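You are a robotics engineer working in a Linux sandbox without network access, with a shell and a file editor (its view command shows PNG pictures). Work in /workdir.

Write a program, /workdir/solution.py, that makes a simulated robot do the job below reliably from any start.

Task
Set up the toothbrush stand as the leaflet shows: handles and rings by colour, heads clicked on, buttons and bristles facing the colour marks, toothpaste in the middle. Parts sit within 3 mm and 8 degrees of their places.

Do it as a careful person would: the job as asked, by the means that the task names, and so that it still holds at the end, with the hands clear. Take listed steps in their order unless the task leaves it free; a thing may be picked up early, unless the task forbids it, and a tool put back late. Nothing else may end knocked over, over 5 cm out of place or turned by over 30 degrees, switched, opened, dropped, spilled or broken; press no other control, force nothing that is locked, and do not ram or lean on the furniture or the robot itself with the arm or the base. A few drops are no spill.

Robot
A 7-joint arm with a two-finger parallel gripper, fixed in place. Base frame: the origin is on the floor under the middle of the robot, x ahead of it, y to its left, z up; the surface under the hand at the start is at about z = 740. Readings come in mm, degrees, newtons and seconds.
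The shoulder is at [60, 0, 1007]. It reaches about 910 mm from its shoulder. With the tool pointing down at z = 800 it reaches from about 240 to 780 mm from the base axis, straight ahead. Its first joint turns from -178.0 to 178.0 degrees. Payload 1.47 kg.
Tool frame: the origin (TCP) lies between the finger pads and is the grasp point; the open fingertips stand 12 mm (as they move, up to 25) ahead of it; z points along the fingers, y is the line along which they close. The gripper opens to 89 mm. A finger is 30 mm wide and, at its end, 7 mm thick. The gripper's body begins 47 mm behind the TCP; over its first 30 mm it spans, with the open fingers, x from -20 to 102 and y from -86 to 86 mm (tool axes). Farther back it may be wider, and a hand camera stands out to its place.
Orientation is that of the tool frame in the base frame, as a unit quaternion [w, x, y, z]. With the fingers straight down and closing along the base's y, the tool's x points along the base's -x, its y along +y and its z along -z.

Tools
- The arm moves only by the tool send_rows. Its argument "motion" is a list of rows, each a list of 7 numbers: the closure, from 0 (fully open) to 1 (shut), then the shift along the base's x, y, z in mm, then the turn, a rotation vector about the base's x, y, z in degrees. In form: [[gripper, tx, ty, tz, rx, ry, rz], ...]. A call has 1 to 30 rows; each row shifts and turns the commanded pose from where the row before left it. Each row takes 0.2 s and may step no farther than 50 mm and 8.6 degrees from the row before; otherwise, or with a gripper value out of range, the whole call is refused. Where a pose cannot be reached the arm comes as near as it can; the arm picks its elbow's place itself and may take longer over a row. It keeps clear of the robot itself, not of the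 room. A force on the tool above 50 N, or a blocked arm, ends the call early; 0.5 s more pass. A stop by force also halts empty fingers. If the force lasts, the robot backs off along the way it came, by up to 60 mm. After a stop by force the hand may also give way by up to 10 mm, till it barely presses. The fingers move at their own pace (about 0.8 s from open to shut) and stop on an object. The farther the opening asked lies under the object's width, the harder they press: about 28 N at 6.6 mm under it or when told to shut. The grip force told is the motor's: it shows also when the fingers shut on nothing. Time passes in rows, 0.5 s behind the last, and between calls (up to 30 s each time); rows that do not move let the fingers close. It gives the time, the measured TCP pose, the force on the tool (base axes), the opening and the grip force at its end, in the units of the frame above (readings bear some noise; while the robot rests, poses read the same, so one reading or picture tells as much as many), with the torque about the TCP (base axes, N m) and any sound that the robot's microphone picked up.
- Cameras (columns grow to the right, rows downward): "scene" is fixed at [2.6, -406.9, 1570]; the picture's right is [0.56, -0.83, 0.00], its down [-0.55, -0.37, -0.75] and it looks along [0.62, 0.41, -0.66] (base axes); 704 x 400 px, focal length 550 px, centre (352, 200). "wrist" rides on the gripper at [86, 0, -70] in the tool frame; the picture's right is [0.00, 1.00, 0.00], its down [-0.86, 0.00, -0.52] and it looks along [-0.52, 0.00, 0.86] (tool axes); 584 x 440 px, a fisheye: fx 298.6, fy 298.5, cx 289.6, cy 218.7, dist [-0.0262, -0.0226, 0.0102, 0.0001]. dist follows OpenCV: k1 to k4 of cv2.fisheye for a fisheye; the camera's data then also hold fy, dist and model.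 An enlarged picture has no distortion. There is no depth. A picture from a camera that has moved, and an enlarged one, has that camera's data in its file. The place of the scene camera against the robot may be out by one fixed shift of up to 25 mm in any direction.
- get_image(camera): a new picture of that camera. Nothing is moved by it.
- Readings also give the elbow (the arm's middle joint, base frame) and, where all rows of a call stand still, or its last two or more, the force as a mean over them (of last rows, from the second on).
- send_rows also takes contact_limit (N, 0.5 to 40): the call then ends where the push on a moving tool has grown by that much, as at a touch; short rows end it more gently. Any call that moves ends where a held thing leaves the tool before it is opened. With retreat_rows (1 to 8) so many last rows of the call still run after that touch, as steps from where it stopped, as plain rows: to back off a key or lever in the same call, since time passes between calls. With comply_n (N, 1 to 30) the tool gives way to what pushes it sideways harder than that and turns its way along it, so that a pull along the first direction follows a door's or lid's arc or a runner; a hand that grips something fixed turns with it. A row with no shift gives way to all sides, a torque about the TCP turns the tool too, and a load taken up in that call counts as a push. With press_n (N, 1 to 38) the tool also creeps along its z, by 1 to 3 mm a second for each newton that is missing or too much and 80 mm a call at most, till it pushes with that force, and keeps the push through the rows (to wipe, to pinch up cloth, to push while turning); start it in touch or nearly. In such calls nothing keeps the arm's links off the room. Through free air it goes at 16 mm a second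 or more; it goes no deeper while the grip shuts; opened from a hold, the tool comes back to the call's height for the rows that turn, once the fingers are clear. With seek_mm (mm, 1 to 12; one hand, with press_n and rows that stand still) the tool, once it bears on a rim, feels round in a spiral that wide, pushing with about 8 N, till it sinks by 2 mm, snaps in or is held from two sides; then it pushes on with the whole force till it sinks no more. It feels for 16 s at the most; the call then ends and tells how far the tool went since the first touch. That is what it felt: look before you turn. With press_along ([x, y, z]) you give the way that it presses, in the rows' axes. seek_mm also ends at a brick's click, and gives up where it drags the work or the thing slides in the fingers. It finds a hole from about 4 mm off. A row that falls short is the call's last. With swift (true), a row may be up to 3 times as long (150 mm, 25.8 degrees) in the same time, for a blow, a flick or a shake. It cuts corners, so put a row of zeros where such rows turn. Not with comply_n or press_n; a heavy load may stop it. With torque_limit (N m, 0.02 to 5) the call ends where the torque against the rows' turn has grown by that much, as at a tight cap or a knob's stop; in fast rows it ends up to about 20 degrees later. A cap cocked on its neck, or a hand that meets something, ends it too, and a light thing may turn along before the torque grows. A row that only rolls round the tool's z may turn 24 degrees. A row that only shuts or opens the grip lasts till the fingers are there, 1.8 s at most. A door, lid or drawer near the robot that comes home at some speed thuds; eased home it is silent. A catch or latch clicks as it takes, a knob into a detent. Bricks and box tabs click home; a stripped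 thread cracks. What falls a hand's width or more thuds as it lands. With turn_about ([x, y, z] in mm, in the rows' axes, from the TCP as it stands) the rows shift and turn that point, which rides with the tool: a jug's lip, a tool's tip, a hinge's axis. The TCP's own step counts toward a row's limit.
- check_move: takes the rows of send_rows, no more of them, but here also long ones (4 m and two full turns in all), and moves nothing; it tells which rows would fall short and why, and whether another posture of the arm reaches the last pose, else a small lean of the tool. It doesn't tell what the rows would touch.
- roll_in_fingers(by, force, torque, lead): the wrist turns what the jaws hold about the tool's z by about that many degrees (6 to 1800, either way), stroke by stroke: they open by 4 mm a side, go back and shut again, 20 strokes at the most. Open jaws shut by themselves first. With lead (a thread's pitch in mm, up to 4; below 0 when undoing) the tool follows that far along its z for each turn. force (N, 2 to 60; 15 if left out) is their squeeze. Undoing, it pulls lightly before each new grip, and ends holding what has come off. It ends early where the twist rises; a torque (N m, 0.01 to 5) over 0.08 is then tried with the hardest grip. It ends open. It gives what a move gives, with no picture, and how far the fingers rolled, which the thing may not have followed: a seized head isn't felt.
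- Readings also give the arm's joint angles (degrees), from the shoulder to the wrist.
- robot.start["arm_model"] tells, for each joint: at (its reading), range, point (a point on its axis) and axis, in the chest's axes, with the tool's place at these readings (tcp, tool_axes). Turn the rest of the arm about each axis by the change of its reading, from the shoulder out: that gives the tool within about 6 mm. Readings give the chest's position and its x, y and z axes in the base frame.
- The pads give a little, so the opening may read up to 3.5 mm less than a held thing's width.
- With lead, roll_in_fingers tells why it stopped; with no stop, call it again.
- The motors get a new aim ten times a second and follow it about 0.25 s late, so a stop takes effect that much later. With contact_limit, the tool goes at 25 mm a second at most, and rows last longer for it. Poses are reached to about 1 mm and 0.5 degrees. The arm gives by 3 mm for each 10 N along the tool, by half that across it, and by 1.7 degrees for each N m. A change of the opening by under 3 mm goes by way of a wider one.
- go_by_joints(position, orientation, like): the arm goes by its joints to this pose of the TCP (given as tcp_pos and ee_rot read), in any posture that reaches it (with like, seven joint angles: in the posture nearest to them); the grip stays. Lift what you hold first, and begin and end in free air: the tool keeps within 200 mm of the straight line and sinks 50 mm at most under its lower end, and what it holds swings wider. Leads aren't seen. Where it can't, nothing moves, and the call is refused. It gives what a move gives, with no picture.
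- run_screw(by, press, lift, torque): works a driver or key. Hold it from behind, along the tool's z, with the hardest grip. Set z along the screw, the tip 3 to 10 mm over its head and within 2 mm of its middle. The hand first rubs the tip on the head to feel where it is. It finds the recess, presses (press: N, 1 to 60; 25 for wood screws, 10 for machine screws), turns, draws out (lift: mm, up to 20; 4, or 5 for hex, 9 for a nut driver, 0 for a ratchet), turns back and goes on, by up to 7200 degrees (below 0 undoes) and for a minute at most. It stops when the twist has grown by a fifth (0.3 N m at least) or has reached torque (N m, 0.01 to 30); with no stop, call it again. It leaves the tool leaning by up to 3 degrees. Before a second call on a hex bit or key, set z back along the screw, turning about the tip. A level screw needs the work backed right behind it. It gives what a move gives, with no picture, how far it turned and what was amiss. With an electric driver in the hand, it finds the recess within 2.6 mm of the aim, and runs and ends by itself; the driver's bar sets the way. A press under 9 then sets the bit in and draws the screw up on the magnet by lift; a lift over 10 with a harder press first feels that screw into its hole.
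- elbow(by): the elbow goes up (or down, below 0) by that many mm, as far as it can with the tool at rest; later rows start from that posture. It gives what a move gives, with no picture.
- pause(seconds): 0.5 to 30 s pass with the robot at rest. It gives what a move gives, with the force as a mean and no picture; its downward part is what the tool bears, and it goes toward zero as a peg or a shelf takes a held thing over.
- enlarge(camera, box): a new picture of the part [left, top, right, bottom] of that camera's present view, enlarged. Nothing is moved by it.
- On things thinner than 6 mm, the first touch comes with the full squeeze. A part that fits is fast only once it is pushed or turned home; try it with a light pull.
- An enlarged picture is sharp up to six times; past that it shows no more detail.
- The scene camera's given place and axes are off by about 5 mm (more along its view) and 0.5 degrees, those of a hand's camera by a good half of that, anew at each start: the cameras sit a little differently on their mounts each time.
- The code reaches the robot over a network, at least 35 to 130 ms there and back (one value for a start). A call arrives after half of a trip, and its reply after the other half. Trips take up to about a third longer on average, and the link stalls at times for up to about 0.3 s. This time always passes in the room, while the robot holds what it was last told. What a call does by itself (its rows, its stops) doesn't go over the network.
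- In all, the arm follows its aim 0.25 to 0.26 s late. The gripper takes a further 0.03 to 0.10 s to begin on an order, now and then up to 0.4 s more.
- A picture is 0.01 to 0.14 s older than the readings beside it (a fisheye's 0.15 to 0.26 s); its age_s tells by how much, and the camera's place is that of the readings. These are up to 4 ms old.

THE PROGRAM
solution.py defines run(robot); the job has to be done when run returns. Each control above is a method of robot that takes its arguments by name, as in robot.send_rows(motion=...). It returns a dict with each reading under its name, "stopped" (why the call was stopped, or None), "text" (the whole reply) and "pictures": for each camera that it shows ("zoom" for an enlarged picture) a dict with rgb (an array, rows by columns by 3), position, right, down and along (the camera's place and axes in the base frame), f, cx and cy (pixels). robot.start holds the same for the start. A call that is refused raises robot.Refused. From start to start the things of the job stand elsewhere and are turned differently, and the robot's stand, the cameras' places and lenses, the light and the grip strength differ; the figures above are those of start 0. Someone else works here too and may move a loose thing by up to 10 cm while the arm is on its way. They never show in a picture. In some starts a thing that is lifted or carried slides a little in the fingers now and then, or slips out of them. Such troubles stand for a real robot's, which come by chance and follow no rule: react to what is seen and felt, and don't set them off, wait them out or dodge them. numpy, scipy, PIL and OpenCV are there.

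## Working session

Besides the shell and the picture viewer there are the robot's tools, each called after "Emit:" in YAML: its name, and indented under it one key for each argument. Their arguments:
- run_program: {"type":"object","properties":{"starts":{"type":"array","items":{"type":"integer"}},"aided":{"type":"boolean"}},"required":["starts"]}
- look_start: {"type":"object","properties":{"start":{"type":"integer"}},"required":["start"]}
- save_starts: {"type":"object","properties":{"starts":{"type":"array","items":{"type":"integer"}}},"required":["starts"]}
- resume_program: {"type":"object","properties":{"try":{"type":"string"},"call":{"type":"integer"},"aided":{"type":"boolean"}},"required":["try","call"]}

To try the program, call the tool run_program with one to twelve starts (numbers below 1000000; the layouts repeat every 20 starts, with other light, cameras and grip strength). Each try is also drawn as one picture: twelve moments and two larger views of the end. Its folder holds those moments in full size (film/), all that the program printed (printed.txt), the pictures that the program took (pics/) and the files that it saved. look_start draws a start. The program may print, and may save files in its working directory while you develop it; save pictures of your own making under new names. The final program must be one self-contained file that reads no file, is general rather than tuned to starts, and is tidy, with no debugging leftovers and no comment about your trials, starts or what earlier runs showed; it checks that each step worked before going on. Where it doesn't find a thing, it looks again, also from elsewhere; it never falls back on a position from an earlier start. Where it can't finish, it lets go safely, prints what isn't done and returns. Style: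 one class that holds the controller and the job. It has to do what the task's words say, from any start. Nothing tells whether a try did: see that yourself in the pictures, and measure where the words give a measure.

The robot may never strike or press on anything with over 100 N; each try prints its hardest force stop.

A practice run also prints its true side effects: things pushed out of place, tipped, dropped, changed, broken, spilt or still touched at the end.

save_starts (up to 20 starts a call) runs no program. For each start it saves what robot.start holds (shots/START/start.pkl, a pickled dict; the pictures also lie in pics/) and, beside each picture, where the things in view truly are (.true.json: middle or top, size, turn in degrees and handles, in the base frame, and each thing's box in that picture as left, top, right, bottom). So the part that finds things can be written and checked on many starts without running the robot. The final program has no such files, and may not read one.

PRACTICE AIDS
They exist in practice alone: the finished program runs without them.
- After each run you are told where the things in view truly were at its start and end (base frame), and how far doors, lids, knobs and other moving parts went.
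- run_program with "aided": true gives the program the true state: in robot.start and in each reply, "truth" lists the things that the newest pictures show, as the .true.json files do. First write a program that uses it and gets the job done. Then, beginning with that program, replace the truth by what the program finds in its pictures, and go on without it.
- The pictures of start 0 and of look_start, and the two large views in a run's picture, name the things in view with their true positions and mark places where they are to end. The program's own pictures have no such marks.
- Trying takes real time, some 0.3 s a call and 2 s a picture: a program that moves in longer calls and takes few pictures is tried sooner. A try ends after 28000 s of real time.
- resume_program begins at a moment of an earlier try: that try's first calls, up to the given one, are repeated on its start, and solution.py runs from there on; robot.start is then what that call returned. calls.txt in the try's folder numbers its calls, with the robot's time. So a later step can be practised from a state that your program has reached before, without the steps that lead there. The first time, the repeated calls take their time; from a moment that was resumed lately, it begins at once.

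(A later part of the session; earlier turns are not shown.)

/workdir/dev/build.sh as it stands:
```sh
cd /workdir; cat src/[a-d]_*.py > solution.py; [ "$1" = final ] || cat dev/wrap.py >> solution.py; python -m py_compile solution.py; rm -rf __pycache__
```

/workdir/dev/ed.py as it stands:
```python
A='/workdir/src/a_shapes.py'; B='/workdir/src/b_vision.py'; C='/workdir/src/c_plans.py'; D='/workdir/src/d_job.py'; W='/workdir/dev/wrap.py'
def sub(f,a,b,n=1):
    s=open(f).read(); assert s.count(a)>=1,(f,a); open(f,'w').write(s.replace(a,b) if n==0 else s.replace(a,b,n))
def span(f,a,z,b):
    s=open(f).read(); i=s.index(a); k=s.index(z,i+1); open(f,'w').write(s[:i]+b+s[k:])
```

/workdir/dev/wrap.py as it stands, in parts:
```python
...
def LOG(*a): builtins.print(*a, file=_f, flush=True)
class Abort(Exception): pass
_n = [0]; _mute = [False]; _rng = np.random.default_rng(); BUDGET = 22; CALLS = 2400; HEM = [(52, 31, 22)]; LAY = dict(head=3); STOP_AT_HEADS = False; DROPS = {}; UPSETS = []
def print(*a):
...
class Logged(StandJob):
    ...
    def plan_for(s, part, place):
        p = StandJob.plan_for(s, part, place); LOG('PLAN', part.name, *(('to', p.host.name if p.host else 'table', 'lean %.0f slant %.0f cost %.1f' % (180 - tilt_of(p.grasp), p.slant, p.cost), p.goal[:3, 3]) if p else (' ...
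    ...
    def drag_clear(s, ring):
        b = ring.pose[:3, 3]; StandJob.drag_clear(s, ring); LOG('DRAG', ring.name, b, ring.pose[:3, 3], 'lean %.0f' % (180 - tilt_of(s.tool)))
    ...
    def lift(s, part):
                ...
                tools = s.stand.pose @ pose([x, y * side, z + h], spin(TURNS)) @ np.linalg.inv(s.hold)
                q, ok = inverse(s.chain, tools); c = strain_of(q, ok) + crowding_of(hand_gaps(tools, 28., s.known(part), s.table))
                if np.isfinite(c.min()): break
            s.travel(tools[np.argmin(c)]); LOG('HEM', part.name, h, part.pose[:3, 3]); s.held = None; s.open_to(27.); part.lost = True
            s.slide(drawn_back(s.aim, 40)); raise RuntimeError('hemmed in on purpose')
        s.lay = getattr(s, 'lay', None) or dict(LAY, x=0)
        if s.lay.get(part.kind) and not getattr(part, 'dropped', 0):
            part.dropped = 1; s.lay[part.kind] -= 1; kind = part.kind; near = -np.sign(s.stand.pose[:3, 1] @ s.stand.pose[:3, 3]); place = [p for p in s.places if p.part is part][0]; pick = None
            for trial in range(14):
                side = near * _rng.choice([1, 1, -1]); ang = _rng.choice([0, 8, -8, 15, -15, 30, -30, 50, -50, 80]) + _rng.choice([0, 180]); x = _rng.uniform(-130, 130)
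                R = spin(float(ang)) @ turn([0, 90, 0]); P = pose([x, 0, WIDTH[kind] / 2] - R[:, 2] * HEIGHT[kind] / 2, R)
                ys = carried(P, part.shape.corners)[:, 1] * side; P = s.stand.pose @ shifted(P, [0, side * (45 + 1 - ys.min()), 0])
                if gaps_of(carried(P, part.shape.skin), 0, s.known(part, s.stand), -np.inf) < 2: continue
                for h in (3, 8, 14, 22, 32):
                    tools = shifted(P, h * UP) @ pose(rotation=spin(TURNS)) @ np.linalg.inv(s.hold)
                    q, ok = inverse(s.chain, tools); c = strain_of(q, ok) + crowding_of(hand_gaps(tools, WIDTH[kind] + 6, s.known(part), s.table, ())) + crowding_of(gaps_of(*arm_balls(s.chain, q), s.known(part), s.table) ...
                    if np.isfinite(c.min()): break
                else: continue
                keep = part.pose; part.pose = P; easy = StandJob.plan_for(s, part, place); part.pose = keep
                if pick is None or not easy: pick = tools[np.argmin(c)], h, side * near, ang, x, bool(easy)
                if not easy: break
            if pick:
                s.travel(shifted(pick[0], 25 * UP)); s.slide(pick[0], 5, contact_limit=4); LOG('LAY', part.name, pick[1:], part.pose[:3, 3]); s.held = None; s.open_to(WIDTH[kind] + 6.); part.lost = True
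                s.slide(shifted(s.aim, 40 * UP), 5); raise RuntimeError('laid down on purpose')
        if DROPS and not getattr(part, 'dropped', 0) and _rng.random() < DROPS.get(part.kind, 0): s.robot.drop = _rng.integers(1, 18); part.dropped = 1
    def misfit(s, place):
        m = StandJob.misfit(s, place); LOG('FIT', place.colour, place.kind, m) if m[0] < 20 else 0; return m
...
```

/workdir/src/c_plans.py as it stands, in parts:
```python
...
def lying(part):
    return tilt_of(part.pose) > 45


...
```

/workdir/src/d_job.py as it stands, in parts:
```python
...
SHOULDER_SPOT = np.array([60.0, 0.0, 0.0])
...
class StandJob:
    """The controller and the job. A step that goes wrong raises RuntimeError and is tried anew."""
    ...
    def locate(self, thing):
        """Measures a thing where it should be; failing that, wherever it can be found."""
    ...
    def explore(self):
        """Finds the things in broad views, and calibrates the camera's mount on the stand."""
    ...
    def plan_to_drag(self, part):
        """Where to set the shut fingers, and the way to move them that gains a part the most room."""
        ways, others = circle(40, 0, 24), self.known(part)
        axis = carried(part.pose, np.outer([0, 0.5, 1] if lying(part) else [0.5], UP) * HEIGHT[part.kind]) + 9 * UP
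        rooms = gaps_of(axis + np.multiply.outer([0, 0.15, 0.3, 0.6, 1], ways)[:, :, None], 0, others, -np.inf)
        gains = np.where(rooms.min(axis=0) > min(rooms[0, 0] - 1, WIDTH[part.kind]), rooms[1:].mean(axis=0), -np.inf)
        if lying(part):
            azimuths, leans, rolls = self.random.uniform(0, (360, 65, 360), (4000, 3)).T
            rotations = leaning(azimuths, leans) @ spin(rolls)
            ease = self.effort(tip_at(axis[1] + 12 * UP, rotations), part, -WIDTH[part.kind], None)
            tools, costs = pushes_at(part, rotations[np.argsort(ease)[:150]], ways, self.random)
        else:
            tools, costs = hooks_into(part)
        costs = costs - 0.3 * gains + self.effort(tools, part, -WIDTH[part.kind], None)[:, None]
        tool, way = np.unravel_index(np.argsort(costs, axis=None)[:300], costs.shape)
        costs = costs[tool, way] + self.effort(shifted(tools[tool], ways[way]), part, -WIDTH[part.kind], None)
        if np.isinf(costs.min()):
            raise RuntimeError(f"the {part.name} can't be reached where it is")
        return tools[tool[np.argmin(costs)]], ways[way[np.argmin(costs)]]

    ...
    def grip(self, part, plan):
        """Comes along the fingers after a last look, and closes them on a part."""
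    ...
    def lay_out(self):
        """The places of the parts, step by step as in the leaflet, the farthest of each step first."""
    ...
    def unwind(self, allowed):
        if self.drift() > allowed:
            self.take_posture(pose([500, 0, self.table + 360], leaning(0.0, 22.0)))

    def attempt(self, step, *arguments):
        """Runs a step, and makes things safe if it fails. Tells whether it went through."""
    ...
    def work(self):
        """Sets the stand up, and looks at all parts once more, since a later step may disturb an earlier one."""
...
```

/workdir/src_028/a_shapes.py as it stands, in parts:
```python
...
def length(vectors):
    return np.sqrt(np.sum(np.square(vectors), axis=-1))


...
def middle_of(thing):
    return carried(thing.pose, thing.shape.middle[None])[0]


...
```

```bash
cd /workdir; for s in 4 27 12 15; do echo == $s; grep -E 'HEM|LAY|DRAG|NONE|PRINT|END' runs/032_start$s/log.txt | cut -c1-200; done; grep -v '^   \.' runs/032_start27/log.txt | sed -n '/LAY/,$p' | cut -c1-190 | head -90
```

```text
== 4
HEM orange ring 130 [691.6 -98.7 893. ]
PRINT Setback: hemmed in on purpose.
PLAN orange ring NONE
DRAG orange ring [692.2 -96.2 760.9] [ 681.9 -136.4  760.9] lean 60
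PLAN head NONE
PLAN head NONE
PLAN head NONE
PRINT The stand is set up.
END real 1264 cpu 89 calls 657 pics 147 clock 1038
== 27
HEM red ring 130 [625.2  45.5 891.4]
PRINT Setback: hemmed in on purpose.
PLAN red ring NONE
DRAG red ring [624.8  47.9 761.8] [606.2  12.  761.8] lean 60
PLAN head NONE
PLAN head NONE
PLAN head NONE
LAY head (32, np.float64(-1.0), np.int64(-15), -73.8820425653389, False) [790.8 120.3 779. ]
PRINT Setback: laid down on purpose.
PRINT Setback: the fingers met something on their way to the head.
PRINT Setback: the fingers met something on their way to the head.
PRINT Setback: the head slipped out of the fingers.
PRINT The stand is set up.
END real 1907 cpu 131 calls 1006 pics 211 clock 1622
== 12
HEM red ring 130 [607.4 -28.2 892. ]
PRINT Setback: hemmed in on purpose.
PLAN head NONE
PLAN head NONE
PLAN head NONE
PLAN head NONE
PLAN head NONE
PLAN head NONE
PRINT Setback: the head slipped out of the fingers.
PRINT Setback: the head slipped out of the fingers.
PRINT The stand is set up.
END real 1610 cpu 111 calls 847 pics 192 clock 1350
== 15
HEM orange ring 130 [771.3 -47.9 893.4]
PRINT Setback: hemmed in on purpose.
PLAN head NONE
PLAN head NONE
PLAN head NONE
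PRINT The stand is set up.
END real 1279 cpu 91 calls 673 pics 162 clock 1020
LAY head (32, np.float64(-1.0), np.int64(-15), -73.8820425653389, False) [790.8 120.3 779. ]
PRINT Setback: laid down on purpose.
S191 head  0.50 [801.4 139.3 747.2] err [ 3.6  2.4 -0.6] yaw -180 tilt 88/94
M193 head  P112 f1518 ok q 0.85 0.49 moved [-3.2 -1.4  1.7] [-164.4   -3.7   -1.5]  err [0.5 1.  2. ] yaw 0 tilt 93/94
M195 head  P113 f1589 ok q 0.85 0.67 moved [-0.   0.   0.3] [-0.3 -0.6  0. ]  err [0.4 1.  2. ] yaw 0 tilt 93/94
M197 teal handle on stand P114 f953 ok q 0.89 0.74 moved [ 0.1  0.3 -0.1] [-0.2 -0.3  0.1] faced err [ 0.5  1.6 -0.2] yaw -1 tilt 0/0
M199 head  P115 f1821 ok q 0.84 0.63 moved [-0.2  0.2 -0.1] [-0.7  0.2 -0. ]  err [0.2 1.3 2. ] yaw 0 tilt 93/94
M201 head  P116 f1823 ok q 0.82 0.77 moved [ 0.4 -0.2 -0.7] [ 0.5 -0.3  0. ]  err [0.6 1.1 1.1] yaw 0 tilt 93/94
PLAN head to table lean 45 slant -60 cost 19.6 [506.9 222.  747.2]
PLAN head to teal handle lean 20 slant 0 cost 2.0 [745.2  69.3 911.5]
PLAN head to table lean 20 slant 0 cost 6.9 [ 511.1 -164.2  740. ]
M203 teal handle on stand P117 f965 ok q 0.89 0.74 moved [0.1 0.3 0. ] [ 0.1 -0.  -0. ] faced err [ 0.5  1.8 -0.2] yaw -1 tilt 0/0
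FIT teal handle [1.7 0.1 0.4 0.3]
M205 head on rack P118 f1821 ok q 0.75 0.52 moved [0.2 1.1 0. ] [-0.   0.1 -0.3] faced err [ 1.1  0.9 -0.3] yaw -0 tilt 0/0
G 569 []
PLAN head to teal handle lean 20 slant 0 cost 2.0 [745.3  69.4 911.5]
M207 head on rack P120 f1569 ok q 0.84 0.26 moved [-0.6 -0.8 -0. ] [ 0.1 -0.1  0. ] faced err [ 0.5  0.1 -0.3] yaw -0 tilt 0/0
H209 head ['0.45', '0.00', '0.00', '0.00', '0.45'] was err [ 0.9 -0.1 -1.2] yaw 1 tilt 0/0 now err [ 0.   1.4 -1.5] yaw 0 tilt 1/0 host q0.80 err [ 0.6  1.7 -0.3] yaw -1 tilt 0/0
H216 head ['0.42', '0.00', '0.00', '0.00', '0.43'] was err [-0.1  1.7 -0.6] yaw -0 tilt 0/1 now err [-0.2  1.6 -0.9] yaw 0 tilt 1/1 host q0.85 err [ 0.4  1.4 -0.3] yaw -1 tilt 0/0
M223 teal handle on stand P123 f1352 ok q 0.90 0.73 moved [1.1 1.3 0. ] [ 0.1 -0.1 -0.1] faced err [ 0.4  1.6 -0.2] yaw -1 tilt 0/0
M224 head on handle P123 f1352 ok q 0.79 0.48 moved [ 0.1 -0.1  0.3] [0.9 0.1 1.3] faced err [0.5 1.1 0.5] yaw 1 tilt 1/1
FIT teal head [0.1 0.3 0.6 1.2]
M226 head  P124 f1823 ok q 0.83 0.42 moved [-0.3  0.1  0.7] [-0.8  0.3 -0.1]  err [0.4 1.2 2. ] yaw 0 tilt 93/94
M228 head  P125 f1823 ok q 0.83 0.65 moved [ 0.  -0.1 -0.1] [ 0.5 -0.4  0. ]  err [0.4 1.1 1.7] yaw 0 tilt 93/94
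PLAN head to table lean 45 slant -60 cost 19.1 [506.9 222.  747.2]
PLAN head to purple handle lean 20 slant 0 cost 1.4 [613.9  76.4 911.4]
M230 purple handle on stand P126 f1049 ok q 0.90 0.68 moved [-0.6  0.1  0.1] [-0.2  0.2  0.1] faced err [ 0.   2.9 -0.2] yaw 0 tilt 0/0
FIT purple handle [0.4 0.1 0.1 0.4]
M232 head on rack P127 f1821 ok q 0.73 0.51 moved [0.3 1.2 0. ] [ 0.  0. -1.] faced err [ 0.8  2.  -0.3] yaw -1 tilt 0/0
G 623 []
PLAN head to purple handle lean 20 slant 0 cost 1.4 [613.9  77.1 911.5]
M234 head on rack P129 f1534 ok q 0.77 0.24 moved [-0.6 -1.2 -0. ] [ 0.1 -0.1  0.2] faced err [ 0.2  0.7 -0.3] yaw -1 tilt 0/0
H236 head ['0.49', '0.56', '0.32', '0.29', '0.53'] was err [ 0.  -0.5 -0.3] yaw 1 tilt 0/0 now err [ 1.   1.7 -1.3] yaw -4 tilt 1/0 host q0.88 err [ 0.8  1.3 -0.3] yaw 0 tilt 0/0
H243 head ['0.57', '0.58'] was err [ 0.7  2.2 -1.2] yaw -5 tilt 0/1 now err [ 0.8  1.7 -1. ] yaw -4 tilt 0/1 host q0.87 err [ 0.9  1.4 -0.3] yaw 0 tilt 0/0
M247 purple handle on stand P132 f1340 ok q 0.92 0.74 moved [-0.8  2.3 -0. ] [ 0.5  0.1 -0.3] faced err [ 0.3  2.  -0.3] yaw 0 tilt 0/0
M248 head on handle P132 f1340 ok q 0.77 0.50 moved [ 0.1 -0.1  0.2] [-0.1 -0.4  4.3] faced err [1.2 1.5 0.4] yaw -0 tilt 1/1
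FIT purple head [0.1 0.2 0.5 4. ]
M250 head  P133 f1823 ok q 0.84 0.52 moved [-0.1  0.1  0.2] [-0.   0.2  0. ]  err [0.3 1.2 2. ] yaw 0 tilt 93/94
M252 head  P134 f1821 ok q 0.83 0.59 moved [ 0.3 -0.2 -0.6] [ 0.3 -0.2 -0. ]  err [0.6 1.  1.2] yaw 0 tilt 93/94
PLAN head to table lean 45 slant -60 cost 19.5 [506.9 222.  747.2]
M254 orange handle on stand P135 f1048 ok q 0.91 0.72 moved [-0.3 -0.2  0. ] [-0.5  0.1 -0.2] faced err [ 0.1  2.1 -0.2] yaw 0 tilt 0/0
FIT orange handle [0.4 0.1 0.4 0.3]
M256 head  P136 f1823 ok q 0.84 0.63 moved [-0.2  0.3  0.6] [-0.5  0.2  0. ]  err [0.5 1.3 2. ] yaw 0 tilt 93/94
M258 head  P137 f1823 ok q 0.77 0.76 moved [-0.5  0.1  0.4] [-0.2 -0.5  0.2]  err [0.  1.3 2.1] yaw 1 tilt 94/94
G 681 []
PLAN head to table lean 45 slant -60 cost 19.0 [506.9 222.  747.2]
M260 head  P139 f1170 ok q 0.79 0.57 moved [ 0.9 -0.3 -1.4] [-0.3  2.2 -0.9]  err [0.9 1.5 2. ] yaw -0 tilt 91/94
PRINT Setback: the fingers met something on their way to the head.
M262 orange handle on stand P140 f1053 ok q 0.89 0.70 moved [-0.1 -0.1  0. ] [ 0.  0. -0.] faced err [ 0.   2.  -0.2] yaw 0 tilt 0/0
M264 head  P141 f1821 ok q 0.84 0.60 moved [-1.5  1.6  1. ] [ 1.4 -1.7  1. ]  err [0.5 1.5 2. ] yaw -0 tilt 93/94
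M266 head  P142 f1823 ok q 0.77 0.76 moved [ 0.  -0.2 -0.7] [-0.1 -0.1 -0.1]  err [0.5 1.4 1.3] yaw -0 tilt 93/94
PLAN head to table lean 45 slant -60 cost 19.1 [506.9 222.  747.2]
M268 orange handle on stand P143 f1050 ok q 0.90 0.70 moved [ 0.1 -0.1  0. ] [ 0. -0. -0.] faced err [ 0.1  1.9 -0.2] yaw 0 tilt 0/0
FIT orange handle [0.6 0.1 0.4 0.3]
M270 head  P144 f1823 ok q 0.84 0.60 moved [-0.4  0.1  0.8] [-0.1  0.   0. ] faced err [0.1 1.4 2. ] yaw -0 tilt 93/94
M272 head  P145 f1823 ok q 0.81 0.72 moved [ 0.3 -0.2 -0.6] [ 0.5 -0.2  0. ]  err [0.3 1.3 1.3] yaw -0 tilt 93/94
G 717 []
PLAN head to table lean 45 slant -60 cost 19.2 [506.9 222.  747.2]
M274 head  P147 f1191 ok q 0.79 0.51 moved [ 0.3 -0.6 -0.5] [-0.3  1.9 -0.7]  err [0.7 1.1 2. ] yaw -1 tilt 91/94
PRINT Setback: the fingers met something on their way to the head.
M276 orange handle on stand P148 f1055 ok q 0.89 0.69 moved [-0.1 -0.3  0. ] [ 0. -0.  0.] faced err [-0.   1.6 -0.2] yaw 0 tilt 0/0
M278 head  P149 f1821 ok q 0.83 0.58 moved [-0.1  0.4 -0.4] [176.2   3.8   3.2]  err [ 0.6  1.2 -1.6] yaw 179 tilt 91/94
M280 head  P150 f1823 ok q 0.83 0.71 moved [-0.4  0.2  1.4] [-175.5   -5.1   -6. ]  err [0.1 1.2 1.9] yaw -0 tilt 93/94
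PLAN head to table lean 45 slant -60 cost 18.7 [506.9 222.  747.2]
M282 orange handle on stand P151 f1060 ok q 0.90 0.73 moved [ 0.2  0.1 -0. ] [ 0. -0.  0.] faced err [ 0.1  1.7 -0.2] yaw 0 tilt 0/0
FIT orange handle [0.7 0.1 0.4 0.3]
M284 head  P152 f1823 ok q 0.82 0.53 moved [ 0.7 -0.2 -1. ] [172.    5.1   6.5]  err [ 0.9  1.  -1.5] yaw 179 tilt 91/94
M286 head  P153 f1823 ok q 0.75 0.59 moved [-0.3  0.   0.2] [11.1 -0.9  0.7]  err [ 0.7  1.2 -2. ] yaw 180 tilt 92/94
G 756 []
PLAN head to table lean 45 slant -60 cost 19.2 [506.9 222.  747.2]
M288 head  P155 f1221 ok q 0.77 0.42 moved [ 0.3 -0.  -0.7] [-0.1  1.8 -0.8]  err [ 0.9  1.7 -1.7] yaw 179 tilt 91/94
PRINT Setback: the head slipped out of the fingers.
S289 head  -1.00 False ?
S290 head  0.56 [788.4 117.7 747.7] err [ 1.3  1.  -1. ] yaw 180 tilt 88/91
S291 head propped -1.00 False ?
M293 head  P170 f1591 ok q 0.90 0.53 moved [-0.4  0.9 -0.3] [-12.2  15.9  -0.5]  err [ 0.9  1.8 -2.4] yaw 180 tilt 90/91
M295 head  P171 f1518 ok q 0.87 0.71 moved [-0.2  0.   0.5] [-88.  136.9  -1.5] faced err [0.1 1.5 0.8] yaw -0 tilt 91/91
M297 orange handle on stand P172 f1060 ok q 0.90 0.70 moved [-0.2  0.5 -0. ] [-0.   0.   0.1] faced err [-0.   2.3 -0.2] yaw 0 tilt 0/0
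PLAN head to table lean 75 slant -30 cost 17.8 [475.7 204.  747.2]
M299 orange handle on stand P173 f1055 ok q 0.89 0.68 moved [ 0.2 -0.4  0. ] [ 0.   0.  -0.1] faced err [ 0.1  1.9 -0.2] yaw 0 tilt 0/0
FIT orange handle [0.5 0.1 0.4 0.3]
M301 head  P174 f1821 ok q 0.88 0.69 moved [0.4 0.3 0.1] [-0.1 -0.2  0. ] faced err [0.4 1.7 0.9] yaw 0 tilt 91/91
M303 head  P175 f1823 ok q 0.68 0.74 moved [-0.1 -0.1 -0.5] [ 0.3 -0.2  0. ] faced err [0.3 1.5 0.5] yaw -0 tilt 91/91
G 815 []
PLAN head to table lean 75 slant -30 cost 17.9 [475.7 204.  747.2]
M305 head  P177 f1216 ok q 0.83 0.55 moved [-0.9  0.5  0.4] [-0.3 -0.  -0.2] faced err [-0.5  2.1  0.7] yaw -0 tilt 91/91
H307 head ['0.31', '0.35', '0.36', '0.46', '0.37'] was err [-1.2  2.6  6.2] yaw 0 tilt 90/91 now err [ 0.1 -3.4 -1. ] yaw -1 tilt 89/91
M313 orange handle on stand P179 f1065 ok q 0.91 0.69 moved [-0. -0. -0.] [-0.  -0.   0.1] faced err [ 0.1  1.9 -0.2] yaw 0 tilt 0/0
FIT orange handle [0.5 0.1 0.4 0.4]
M315 head  P180 f1821 ok q 0.87 0.40 moved [2.3 5.5 0.1] [-0.3 24.   0.8]  err [-0.5  1.2  1.9] yaw -0 tilt 90/94
```

```bash
cd /workdir; python - <<'E'
exec(open('/workdir/dev/ed.py').read())
sub(W,"HEM = [(52, 31, 22)]; LAY = dict(head=3); STOP","HEM = []; LAY = dict(head=4); PUSHTEST = True; STOP")
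sub(W,"for trial in range(14):","for trial in range(40):")
sub(W,"for h in (3, 8, 14, 22, 32):","for h in (3, 8, 14, 22, 32, 45, 60):")
sub(W,"                if not easy: break\n","                if not easy or PUSHTEST and trial > 12: break\n")
sub(W,"    def misfit(s, place):",'''    def work(s):
        if not PUSHTEST: return StandJob.work(s)
        s.explore(); s.lay_out()
        for p in s.places:
            if p.kind == 'handle': s.attempt(s.fill, p) or s.attempt(s.fill, p)
        place = [p for p in s.places if p.kind == 'head'][-1]
        def lay(h):
            s.locate(h); plan = s.plan_for(h, place)
            if plan: s.grip(h, plan); s.lift(h); raise RuntimeError('not laid')
        def push(h):
            s.unwind(80); s.locate(h)
            if not lying(h): return
            LOG('BEFORE', (np.linalg.inv(s.stand.pose) @ h.pose)[:3, 3], (np.linalg.inv(s.stand.pose) @ h.pose)[:3, 2]); s.plan_for(h, place); s.drag_clear(h); s.locate(h)
            LOG('AFTER', (np.linalg.inv(s.stand.pose) @ h.pose)[:3, 3], (np.linalg.inv(s.stand.pose) @ h.pose)[:3, 2]); s.plan_for(h, place)
        left = list(s.heads)
        for h in left: s.attempt(s.locate, h)
        while left:
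            plans = [StandJob.plan_for(s, h, place) for h in left]; h = left.pop(int(np.argmin([p.cost if p else 99 for p in plans])))
            place.part = h; s.attempt(lay, h); s.attempt(push, h)
        s.attempt(s.withdraw)
    def misfit(s, place):''')
E
sh dev/build.sh
```

```text
(no output)
```

Emit:
run_program:
  starts: [4,12]
  aided: true

```text
start 4: the program ran to its end; ended at 965 s after 554 calls; force stops 0; side effects: none; picture: runs/033_start4/film.png
truly, at the start (base frame, mm): toothbrush stand middle [651.0, -54.0, 766.0], turned -18.0 degrees; toothpaste dispenser middle [537.0, -211.0, 811.0], turned 137.0 degrees; red toothbrush handle middle [723.0, 113.0, 824.0], turned -56.0 degrees; red ring middle [484.0, -422.0, 744.0], turned -101.0 degrees; teal toothbrush handle middle [524.0, 94.0, 824.0], turned -129.0 degrees; teal ring middle [735.0, -318.0, 744.0], turned 69.0 degrees; purple toothbrush handle middle [846.0, 195.0, 824.0], turned -139.0 degrees; purple ring middle [432.0, -316.0, 744.0], turned -26.0 degrees; orange toothbrush handle middle [712.0, 177.0, 824.0], turned -58.0 degrees; orange ring middle [602.0, -237.0, 744.0], turned 91.0 degrees; brush head middle [618.0, -330.0, 786.0], turned -86.0 degrees; brush head middle [621.0, -376.0, 786.0], turned -86.0 degrees; brush head middle [623.0, -422.0, 786.0], turned -86.0 degrees; brush head middle [626.0, -468.0, 786.0], turned -86.0 degrees
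truly, at the end (base frame, mm): toothbrush stand middle [651.0, -54.0, 766.0], turned -18.0 degrees; toothpaste dispenser middle [537.0, -211.0, 811.0], turned 137.0 degrees; red toothbrush handle middle [530.0, -15.0, 846.0], turned -19.0 degrees; red ring middle [484.0, -422.0, 744.0], turned -101.0 degrees; teal toothbrush handle middle [589.0, -34.0, 846.0], turned -20.0 degrees; teal ring middle [735.0, -318.0, 744.0], turned 69.0 degrees; purple toothbrush handle middle [713.0, -74.0, 846.0], turned -18.0 degrees; purple ring middle [432.0, -316.0, 744.0], turned -26.0 degrees; orange toothbrush handle middle [772.0, -94.0, 846.0], turned -19.0 degrees; orange ring middle [602.0, -237.0, 744.0], turned 91.0 degrees; brush head middle [504.0, -89.0, 747.0], turned -150.0 degrees; brush head middle [680.0, 67.0, 748.0], turned 41.0 degrees; brush head middle [543.0, 11.0, 769.0], turned -132.0 degrees; brush head middle [509.0, 165.0, 776.0], turned -100.0 degrees
Setback: the purple handle slipped out of the fingers.
Setback: laid down on purpose.
Setback: laid down on purpose.
Setback: laid down on purpose.
Setback: not laid.

start 12: the program ran to its end; ended at 885 s after 528 calls; force stops 0; side effects: none; picture: runs/033_start12/film.png
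truly, at the start (base frame, mm): toothbrush stand middle [661.0, 3.0, 766.0], turned 179.0 degrees; toothpaste dispenser middle [770.0, -297.0, 811.0], turned 86.0 degrees; red toothbrush handle middle [733.0, 136.0, 824.0], turned -63.0 degrees; red ring middle [583.0, -437.0, 744.0], turned -41.0 degrees; teal toothbrush handle middle [551.0, 185.0, 824.0], turned -90.0 degrees; teal ring middle [551.0, -289.0, 744.0], turned -43.0 degrees; purple toothbrush handle middle [701.0, 225.0, 824.0], turned -126.0 degrees; purple ring middle [588.0, -247.0, 744.0], turned 164.0 degrees; orange toothbrush handle middle [631.0, 163.0, 824.0], turned -112.0 degrees; orange ring middle [659.0, -133.0, 744.0], turned -117.0 degrees; brush head middle [649.0, -281.0, 786.0], turned -70.0 degrees; brush head middle [665.0, -324.0, 786.0], turned -70.0 degrees; brush head middle [681.0, -367.0, 786.0], turned -70.0 degrees; brush head middle [697.0, -410.0, 786.0], turned -70.0 degrees
truly, at the end (base frame, mm): toothbrush stand middle [661.0, 3.0, 766.0], turned 179.0 degrees; toothpaste dispenser middle [770.0, -297.0, 811.0], turned 86.0 degrees; red toothbrush handle middle [788.0, 1.0, 846.0], turned -180.0 degrees; red ring middle [583.0, -437.0, 744.0], turned -41.0 degrees; teal toothbrush handle middle [726.0, 1.0, 846.0], turned -178.0 degrees; teal ring middle [551.0, -289.0, 744.0], turned -43.0 degrees; purple toothbrush handle middle [595.0, 4.0, 846.0], turned 180.0 degrees; purple ring middle [588.0, -247.0, 744.0], turned 164.0 degrees; orange toothbrush handle middle [533.0, 4.0, 846.0], turned -179.0 degrees; orange ring middle [660.0, -128.0, 744.0], turned -118.0 degrees; brush head middle [806.0, 114.0, 747.0], turned -46.0 degrees; brush head middle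 [918.0, -103.0, 747.0], turned 81.0 degrees; brush head middle [677.0, -144.0, 747.0], turned 80.0 degrees; brush head middle [750.0, 67.0, 747.0], turned 103.0 degrees; brush head rack middle [675.0, -345.0, 751.0], turned -70.0 degrees
Setback: laid down on purpose.
Setback: laid down on purpose.
Setback: laid down on purpose.
Setback: laid down on purpose.
```

```bash
cd /workdir; for s in 4 12; do echo == $s; sed -n '/LAY/,$p' runs/033_start$s/log.txt | grep -E 'HEM|LAY|DRAG|PLAN|PRINT|END|BEFORE|AFTER|^S' | cut -c1-200; done; for s in 4 12; do grep -B7 DRAG runs/033_start$s/log.txt | cut -c1-200; done
```

```text
== 4
LAY head (60, np.float64(1.0), np.int64(230), -120.3017908412175, True) [543.5 -70.2 806.5]
PRINT Setback: laid down on purpose.
S115 head  0.55 [476.4 -79.6 747.9] err [ 18.3  -4.  -12.3] yaw -23 tilt 88/114
S118 head propped -1.00 False ?
S127 head propped 0.55 [471.5 -80.3 743.7] err [ 2.5  2.  -3.2] yaw 175 tilt 62/114
BEFORE [-148.2  -21.3   38.3] [-0.2 -0.9 -0.4]
PLAN head to table lean 75 slant 0 cost 14.2 [493.1 195.3 747.2]
DRAG head [504.5 -27.8 778.3] [524.2 -63.1 778.3] lean 33
S134 head  0.62 [536.7 -68.9 747.4] err [ 0.8  4.  -0.3] yaw 87 tilt 88/91
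AFTER [-105.   -51.6    7.1] [-0.7 -0.7 -0. ]
PLAN head to table lean 75 slant 60 cost 17.8 [479.9 182.2 747.2]
PLAN head to red handle lean 20 slant 0 cost 1.6 [530.2 -15.7 911.5]
LAY head (60, np.float64(-1.0), np.int64(130), -84.3972882425931, True) [609.3  13.1 806.3]
PRINT Setback: laid down on purpose.
S143 head  -1.00 False ?
S144 head  0.66 [676.9  15.5 747.8] err [ 0.7 -0.4 -0. ] yaw -179 tilt 89/94
BEFORE [ 1.5 74.   8.3] [-0.8  0.6 -0. ]
PLAN head to table lean 60 slant 0 cost 9.2 [511.1 164.2 740. ]
DRAG head [676.4  16.3 748.3] [696.1  51.9 748.3] lean 33
S149 head  0.73 [703.1  39.2 747.2] err [ 1.5  0.7 -1.3] yaw 176 tilt 89/91
AFTER [ 20.  106.1   6.6] [-0.9  0.5 -0. ]
PLAN head to table lean 60 slant 0 cost 9.4 [511.1 164.2 740. ]
PLAN head to red handle lean 20 slant 0 cost 1.6 [530.2 -15.7 911.5]
LAY head (60, np.float64(-1.0), np.int64(172), -116.17246096687751, True) [591.6  23.  807. ]
PRINT Setback: laid down on purpose.
S158 head  -0.39 [755.   44.7 745.6] err [ 39.3 -21.9  -0.1] yaw 52 tilt 88/91
S159 head  -1.00 False ?
S160 head propped 0.59 [570.5 -11.  771.4] err [0.5 0.9 0.2] yaw 177 tilt 93/87
BEFORE [-90.1  14.7  31.8] [-1.   0.3 -0. ]
PLAN head NONE
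DRAG head [570.9 -11.6 771.8] [581.5  27.3 771.8] lean 39
S165 head  0.12 [483.4  76.2 747.7] err [-65.3 100.5 -22.2] yaw -39 tilt 88/90
S166 head  -1.00 False ?
S167 head propped 0.62 [569.6 -13.6 770.1] err [1.3 0.6 1.8] yaw 179 tilt 90/90
AFTER [-90.7  11.8  28.3] [-0.9  0.4 -0. ]
PLAN head NONE
PLAN head to red handle lean 20 slant 0 cost 1.3 [530.2 -15.7 911.5]
PRINT Setback: not laid.
END real 1162 cpu 128 calls 554 pics 141 clock 965
== 12
LAY head (60, np.float64(-1.0), np.int64(-30), -115.30107109187185, True) [806.7  53.1 807.2]
PRINT Setback: laid down on purpose.
S85 head  -0.11 [810.5  71.8 740. ] err [ 25.7 -16.9  28.7] yaw 174 tilt 0/91
S86 head  0.55 [812.3  68.  747.3] err [-2.3 -0.6  2.9] yaw 93 tilt 88/91
S87 head propped 0.16 [786.4  48.6 767.8] err [ 21.5 -69.8  26.4] yaw 56 tilt 80/91
BEFORE [-152.7  -67.     7.9] [ 0.8 -0.6 -0. ]
PLAN head to table lean 60 slant 0 cost 11.0 [548.6 177.9 740. ]
DRAG head [813.4  67.7 747.9] [822.9 107.3 747.9] lean 31
S92 head  0.68 [827.9  88.1 747.5] err [-2.6  0.1 -0.4] yaw -91 tilt 89/91
AFTER [-169.   -87.9    6.9] [ 0.7 -0.7 -0. ]
PLAN head to table lean 60 slant 0 cost 9.3 [495.  202.9 740. ]
PLAN head to orange handle lean 20 slant 0 cost 3.3 [532.6   4.5 911.4]
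LAY head (60, np.float64(1.0), np.int64(80), -110.01381246743924, False) [775.8 -45.5 807.5]
PRINT Setback: laid down on purpose.
S101 head  -1.00 False ?
S102 head  0.84 [911.6 -66.8 746.8] err [ 2.   1.6 -0.6] yaw -87 tilt 89/91
BEFORE [-251.5   67.8    7.5] [-0.1  1.   0. ]
PLAN head to table lean 45 slant -60 cost 25.6 [526.2 184.9 747.2]
DRAG head [910.8 -68.  747.5] [938.9 -40.1 747.5] lean 63
S107 head  -1.00 False ?
S108 head  0.66 [ 912.2 -137.9  747.4] err [ 1.8  0.1 -0.1] yaw 87 tilt 88/91
S111 head propped -1.00 False ?
AFTER [-263.4   67.4    7.4] [ 0.1  1.  -0. ]
PLAN head NONE
PLAN head to orange handle lean 20 slant 0 cost 3.1 [532.6   4.5 911.4]
LAY head (60, np.float64(1.0), np.int64(50), 56.276566313775646, True) [626.7 -47.7 806.9]
PRINT Setback: laid down on purpose.
S120 head  -1.00 False ?
S121 head  0.76 [ 709.6 -125.5  747.2] err [-0.   1.1 -0.6] yaw 179 tilt 88/94
BEFORE [-50.1 128.2   7.7] [ 0.8  0.6 -0. ]
PLAN head to table lean 60 slant 0 cost 10.7 [ 458.8 -186.   740. ]
DRAG head [ 708.7 -126.3  747.7] [ 737.3 -154.1  747.7] lean 10
S126 head  -1.00 False ?
S127 head  0.80 [ 712.7 -150.   746.7] err [ 0.5 -0.2  2.4] yaw 2 tilt 88/94
AFTER [-54.2 151.7   6.6] [ 1.  -0.1 -0. ]
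PLAN head to table lean 90 slant 0 cost 15.8 [ 476.8 -154.8  747.2]
PLAN head to orange handle lean 20 slant 0 cost 2.2 [532.6   4.5 911.4]
LAY head (60, np.float64(-1.0), np.int64(-30), -112.70550312352697, True) [803.9  53.7 807.2]
PRINT Setback: laid down on purpose.
S136 head  0.47 [810.8  73.3 746.2] err [-3.1  1.7  0.9] yaw 6 tilt 88/94
BEFORE [-153.1  -71.     8.1] [ 1.  -0.2 -0.1]
PLAN head to table lean 60 slant -60 cost 17.7 [513.  171.7 747.2]
DRAG head [813.8  71.7 748.1] [775.2  81.7 748.1] lean 31
S141 head  0.75 [784.6  73.4 747. ] err [-0.6  0.2 -0.3] yaw 177 tilt 89/94
AFTER [-123.4  -73.3    7.7] [ 1.   0.2 -0. ]
PLAN head to table lean 105 slant 60 cost 17.6 [526.2 184.9 747.2]
END real 1078 cpu 108 calls 528 pics 153 clock 884
   .341 send_rows12 t591 r663  [475.4, -84.1, 868.7] F [1.0, -0.7, 1.0] op 0.0 q [-15  10 -11 124  34  67 -44] 
   .342 send_rows18 t595 r666 5 [474.8, -36.9, 796.1] F [-0.1, 0.4, 0.1] op 0.0 q [-12  16  -7 130  41  55 -48] 
   .343 send_rows2 t596 r667  [475.2, -38.6, 797.5] F [0.0, 0.0, 0.2] op 0.0 q [-12  16  -7 130  41  55 -48] 
   .344 send_rows2 t597 r668  [475.2, -38.6, 797.4] F [0.0, 0.2, -0.2] op 0.0 q [-12  16  -7 130  41  55 -48] 
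   .345 send_rows2 t598 r669  [476.0, -39.1, 798.4] F [-0.4, -0.1, 0.4] op 0.0 q [-12  16  -7 130  41  55 -48] 
   .346 send_rows14 t602 r673 8 [495.1, -74.5, 798.4] F [0.2, -0.3, 0.0] op 0.0 q [-14  20  -9 122  39  59 -49] 
   .347 send_rows15 t605 r676  [495.1, -121.2, 870.3] F [0.6, -0.5, 0.2] op 0.0 q [-18  16 -12 116  33  71 -46] 
DRAG head [504.5 -27.8 778.3] [524.2 -63.1 778.3] lean 33
--
   .418 send_rows18 t730 r845 5 [645.5, 30.4, 769.6] F [0.7, 0.0, -0.8] op 0.0 q [ 25  45 -15  91 -26  57  -8] 
   .419 send_rows2 t731 r846  [645.5, 32.4, 770.9] F [0.3, -0.6, -0.5] op 0.0 q [ 26  44 -15  91 -26  57  -8] 
   .420 send_rows2 t732 r847  [645.2, 30.6, 771.9] F [0.1, -0.9, -0.5] op 0.0 q [ 25  44 -15  92 -26  57  -8] 
   .421 send_rows2 t733 r848  [646.0, 31.7, 771.8] F [-0.6, -0.8, 0.7] op 0.0 q [ 25  44 -15  91 -26  57  -8] 
   .422 send_rows2 t734 r849  [645.3, 32.3, 772.9] F [0.4, 0.2, 0.3] op 0.0 q [ 25  44 -15  92 -26  57  -8] 
   .423 send_rows14 t737 r853 8 [665.0, 67.6, 773.4] F [-1.5, -0.5, 0.6] op 0.0 q [ 27  49 -14  81 -24  63  -8] 
   .424 send_rows15 t741 r856  [665.2, 113.7, 844.7] F [0.5, -0.2, 0.4] op 0.0 q [ 30  46 -12  74 -23  74 -10] 
DRAG head [676.4  16.3 748.3] [696.1  51.9 748.3] lean 33
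--
   .488 send_rows1 t856 r1018  [491.2, 60.4, 968.5] F [0.0, 0.2, 0.1] op 0.0 q [  3 -13  10 133 -16  52  68] 
   .489 send_rows13 t859 r1022  [483.0, 65.6, 907.7] F [0.3, 0.2, 0.3] op 0.0 q [  8  -3  13 133 -33  56  26] 
   .490 send_rows14 t862 r1025  [479.4, 70.1, 860.3] F [0.4, 0.6, -0.2] op 0.0 q [ 11   7  16 132 -49  60 -14] 
   .491 send_rows17 t866 r1028 5 [497.0, 19.8, 793.8] F [0.1, -0.3, -0.5] op 0.0 q [  7  16  11 133 -60  51  -8] 
   .492 send_rows2 t867 r1029  [495.5, 19.7, 794.9] F [0.4, 0.1, 0.3] op 0.0 q [  7  16  11 134 -60  51  -8] 
   .493 send_rows14 t871 r1032 8 [506.0, 58.8, 794.9] F [0.0, -1.1, 1.0] op 0.0 q [ 10  19  13 129 -58  54  -8] 
   .494 send_rows15 t874 r1034  [489.2, 110.0, 860.1] F [-0.8, -0.2, 1.0] op 0.0 q [ 14  12  18 126 -48  64 -13] 
DRAG head [570.9 -11.6 771.8] [581.5  27.3 771.8] lean 39
   .284 send_rows11 t472 r537  [737.1, 109.5, 841.8] F [0.1, -0.1, 0.1] op 0.0 q [ 23  43  -9  83 -30  46 -16] 
   .285 send_rows18 t476 r539 5 [764.2, 77.0, 768.3] F [0.1, 0.1, 0.5] op 0.0 q [ 19  54 -10  77 -31  40 -16] 
   .286 send_rows2 t477 r540  [765.1, 76.6, 768.7] F [0.3, -0.2, -0.3] op 0.0 q [ 19  54 -10  76 -31  41 -16] 
   .287 send_rows2 t478 r541  [765.1, 75.0, 768.1] F [-0.1, 0.0, -0.6] op 0.0 q [ 19  54 -10  77 -31  40 -16] 
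   .288 send_rows2 t479 r541  [765.7, 75.8, 769.3] F [-0.5, 0.6, 0.3] op 0.0 q [ 19  54 -10  77 -31  40 -16] 
   .289 send_rows14 t482 r545 8 [774.9, 115.0, 769.6] F [-0.1, 0.2, 0.0] op 0.0 q [ 21  58  -9  69 -30  45 -15] 
   .290 send_rows15 t486 r548  [748.3, 148.1, 843.9] F [-0.5, -0.2, -0.2] op 0.0 q [ 25  47  -8  75 -30  51 -15] 
DRAG head [813.4  67.7 747.9] [822.9 107.3 747.9] lean 31
--
PLAN head to table lean 45 slant -60 cost 25.6 [526.2 184.9 747.2]
   .342 send_rows1 t569 r666  [757.1, -194.7, 959.1] F [0.7, -0.5, -0.4] op 0.0 q [-19  35  -5  81  51  48 -83] 
   .343 send_rows5 t570 r668  [797.4, -147.2, 887.8] F [-0.2, -1.0, 0.4] op 0.0 q [ -25   45    8   80   69   39 -113] 
   .344 send_rows6 t572 r669  [814.6, -118.5, 807.5] F [0.4, 0.0, 1.6] op 0.0 q [ -26   55   16   79   90   31 -145] 
   .345 send_rows18 t576 r672 5 [880.9, -82.1, 768.1] F [-0.6, 0.5, -0.3] op 0.0 q [ -17   73   12   54   83   29 -134] 
   .346 send_rows14 t580 r676 8 [908.9, -54.4, 767.6] F [0.1, 0.5, 0.1] op 0.0 q [ -11   82    9   38   77   29 -122] 
   .347 send_rows15 t583 r680  [842.4, -90.2, 807.0] F [-0.1, 0.3, 0.2] op 0.0 q [ -22   60   16   72   88   28 -142] 
DRAG head [910.8 -68.  747.5] [938.9 -40.1 747.5] lean 63
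--
   .434 send_rows8 t715 r866  [647.0, -167.6, 938.7] F [-0.1, -0.1, -0.5] op 0.1 q [ -8  30 -14  81  14  71 -23] 
   .435 send_rows12 t718 r868  [679.7, -94.6, 852.8] F [-0.3, -0.8, 0.3] op 0.1 q [  9  34 -19  93   4  49  19] 
   .436 elbow0 t718 r869  [679.8, -94.6, 853.0] F [0.3, 0.2, -0.1] op 0.1 q [  9  34 -19  93   4  49  19] 
   .437 send_rows18 t723 r872 5 [686.2, -106.9, 768.2] F [0.4, -0.2, -0.1] op 0.1 q [  6  44 -17  92   6  40  18] 
   .438 send_rows2 t724 r873  [685.4, -105.8, 769.3] F [-0.5, 0.9, 0.9] op 0.1 q [  6  43 -17  92   6  40  18] 
   .439 send_rows14 t727 r877 8 [714.4, -133.4, 769.3] F [0.5, -0.2, 0.1] op 0.1 q [  2  49 -16  82   6  45  15] 
   .440 send_rows15 t731 r880  [706.8, -122.5, 852.4] F [0.3, 0.1, -0.6] op 0.1 q [  4  40 -18  83   5  53  16] 
DRAG head [ 708.7 -126.3  747.7] [ 737.3 -154.1  747.7] lean 10
--
   .511 send_rows9 t852 r1042  [721.5, 22.7, 979.4] F [-1.2, -0.3, -0.8] op 0.3 q [ 10  31  -9  76   2  64 -76] 
   .512 send_rows14 t855 r1045  [794.3, 101.0, 845.0] F [-0.5, -0.4, 0.0] op 0.3 q [ 23  53 -15  68 -21  46 -67] 
   .513 send_rows17 t859 r1048 5 [824.5, 70.9, 771.7] F [0.8, -0.6, 0.6] op 0.3 q [ 18  66 -14  56 -20  44 -69] 
   .514 send_rows2 t860 r1049  [825.4, 70.2, 772.4] F [0.7, 0.6, 0.0] op 0.3 q [ 18  66 -14  55 -20  44 -69] 
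   .515 send_rows2 t861 r1050  [825.9, 68.8, 772.3] F [0.2, 0.3, -0.1] op 0.3 q [ 18  66 -14  55 -20  44 -69] 
   .516 send_rows14 t864 r1054 8 [786.9, 78.7, 773.3] F [-0.3, 0.2, 3.5] op 0.3 q [ 22  57 -16  72 -22  38 -64] 
   .517 send_rows15 t868 r1058  [754.9, 110.0, 846.6] F [-1.1, 0.2, 0.7] op 0.3 q [ 27  45 -16  81 -24  43 -63] 
DRAG head [813.8  71.7 748.1] [775.2  81.7 748.1] lean 31
```

View /workdir/runs/033_start12/film.png

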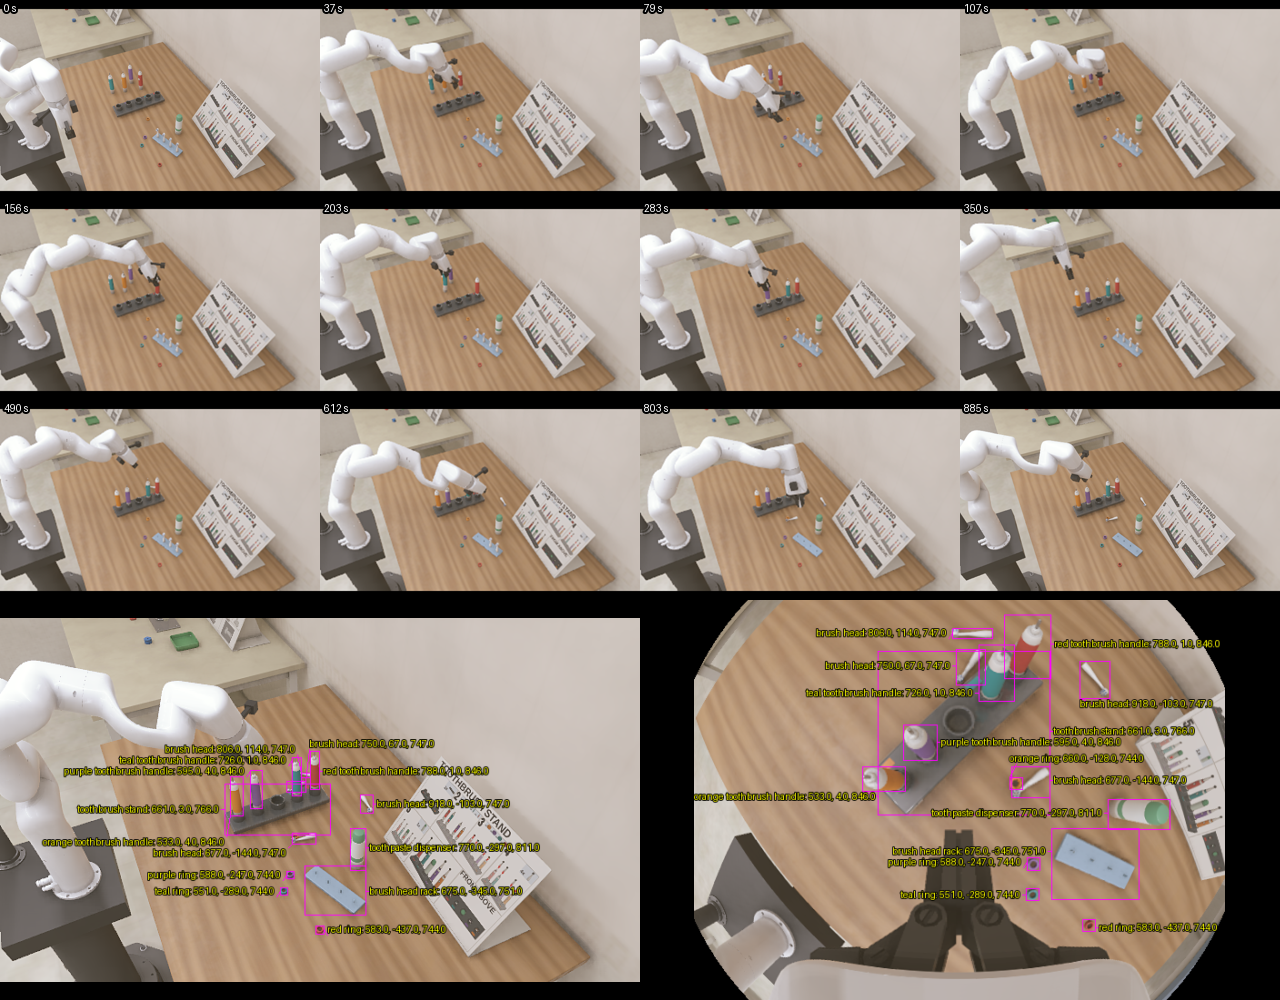

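```bash
cd /workdir; python - <<'E'
exec(open('/workdir/dev/ed.py').read())
sub(D,'''        """Where to set the shut fingers, and the way to move them that gains a part the most room."""''','''        """Where to set the shut fingers, and the way to move them that gains a part the most room within reach."""''')
sub(D,'''        if lying(part):
            azimuths, leans, rolls''','''        outward = (middle_of(part) - SHOULDER_SPOT) * [1, 1, 0]
        gains[length(outward + ways) > max(length(outward) + 5, 740)] = -np.inf
        if lying(part):
            azimuths, leans, rolls''')
sub(W,"LAY = dict(head=4); PUSHTEST = True","LAY = dict(head=3); PUSHTEST = False")
E
export OMP_NUM_THREADS=1 OPENBLAS_NUM_THREADS=1; sh dev/build.sh final; (timeout 200 python dev/hem.py 1 4 7 12 > /tmp/h1.txt 2>&1 &  timeout 200 python dev/hem.py 2 0 9 15 > /tmp/h2.txt 2>&1; wait); cat /tmp/h1.txt /tmp/h2.txt | grep -v grip; grep -c grip /tmp/h1.txt /tmp/h2.txt; sh dev/build.sh
```

```text
4 head stand x 81 side 1 ang 165 [747. -21. 749.] PUSH station -5 away 8 lean 27 wallgap 8.0 1s 5s
7 head stand x 99 side -1 ang 0 [584. 131. 747.] PUSH station -5 away 18 lean 25 wallgap 5.5 1s 8s
0 head stand x 44 side 1 ang 180 [730. 211. 749.] PUSH station 76 away 10 lean 64 wallgap 5.0 1s 4s
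0 head stand x -19 side 1 ang 8 [678. 248. 747.] PUSH station -3 away 19 lean 50 wallgap 5.0 1s 6s
9 head stand x -1 side -1 ang 30 [765. -10. 747.] PUSH station 76 away 7 lean 45 wallgap 11.4 1s 3s
9 paste stand x 57 side -1 ang 180 [738.  42. 758.] PUSH station -3 away 26 lean 28 wallgap 4.4 1s 2s
15 head stand x 122 side 1 ang 210 [860.  33. 747.] NONE 1s 3s
15 head stand x 33 side 1 ang 180 [770.  37. 749.] PUSH station -3 away 12 lean 36 wallgap 5.0 1s 5s
/tmp/h1.txt:22
/tmp/h2.txt:17
```

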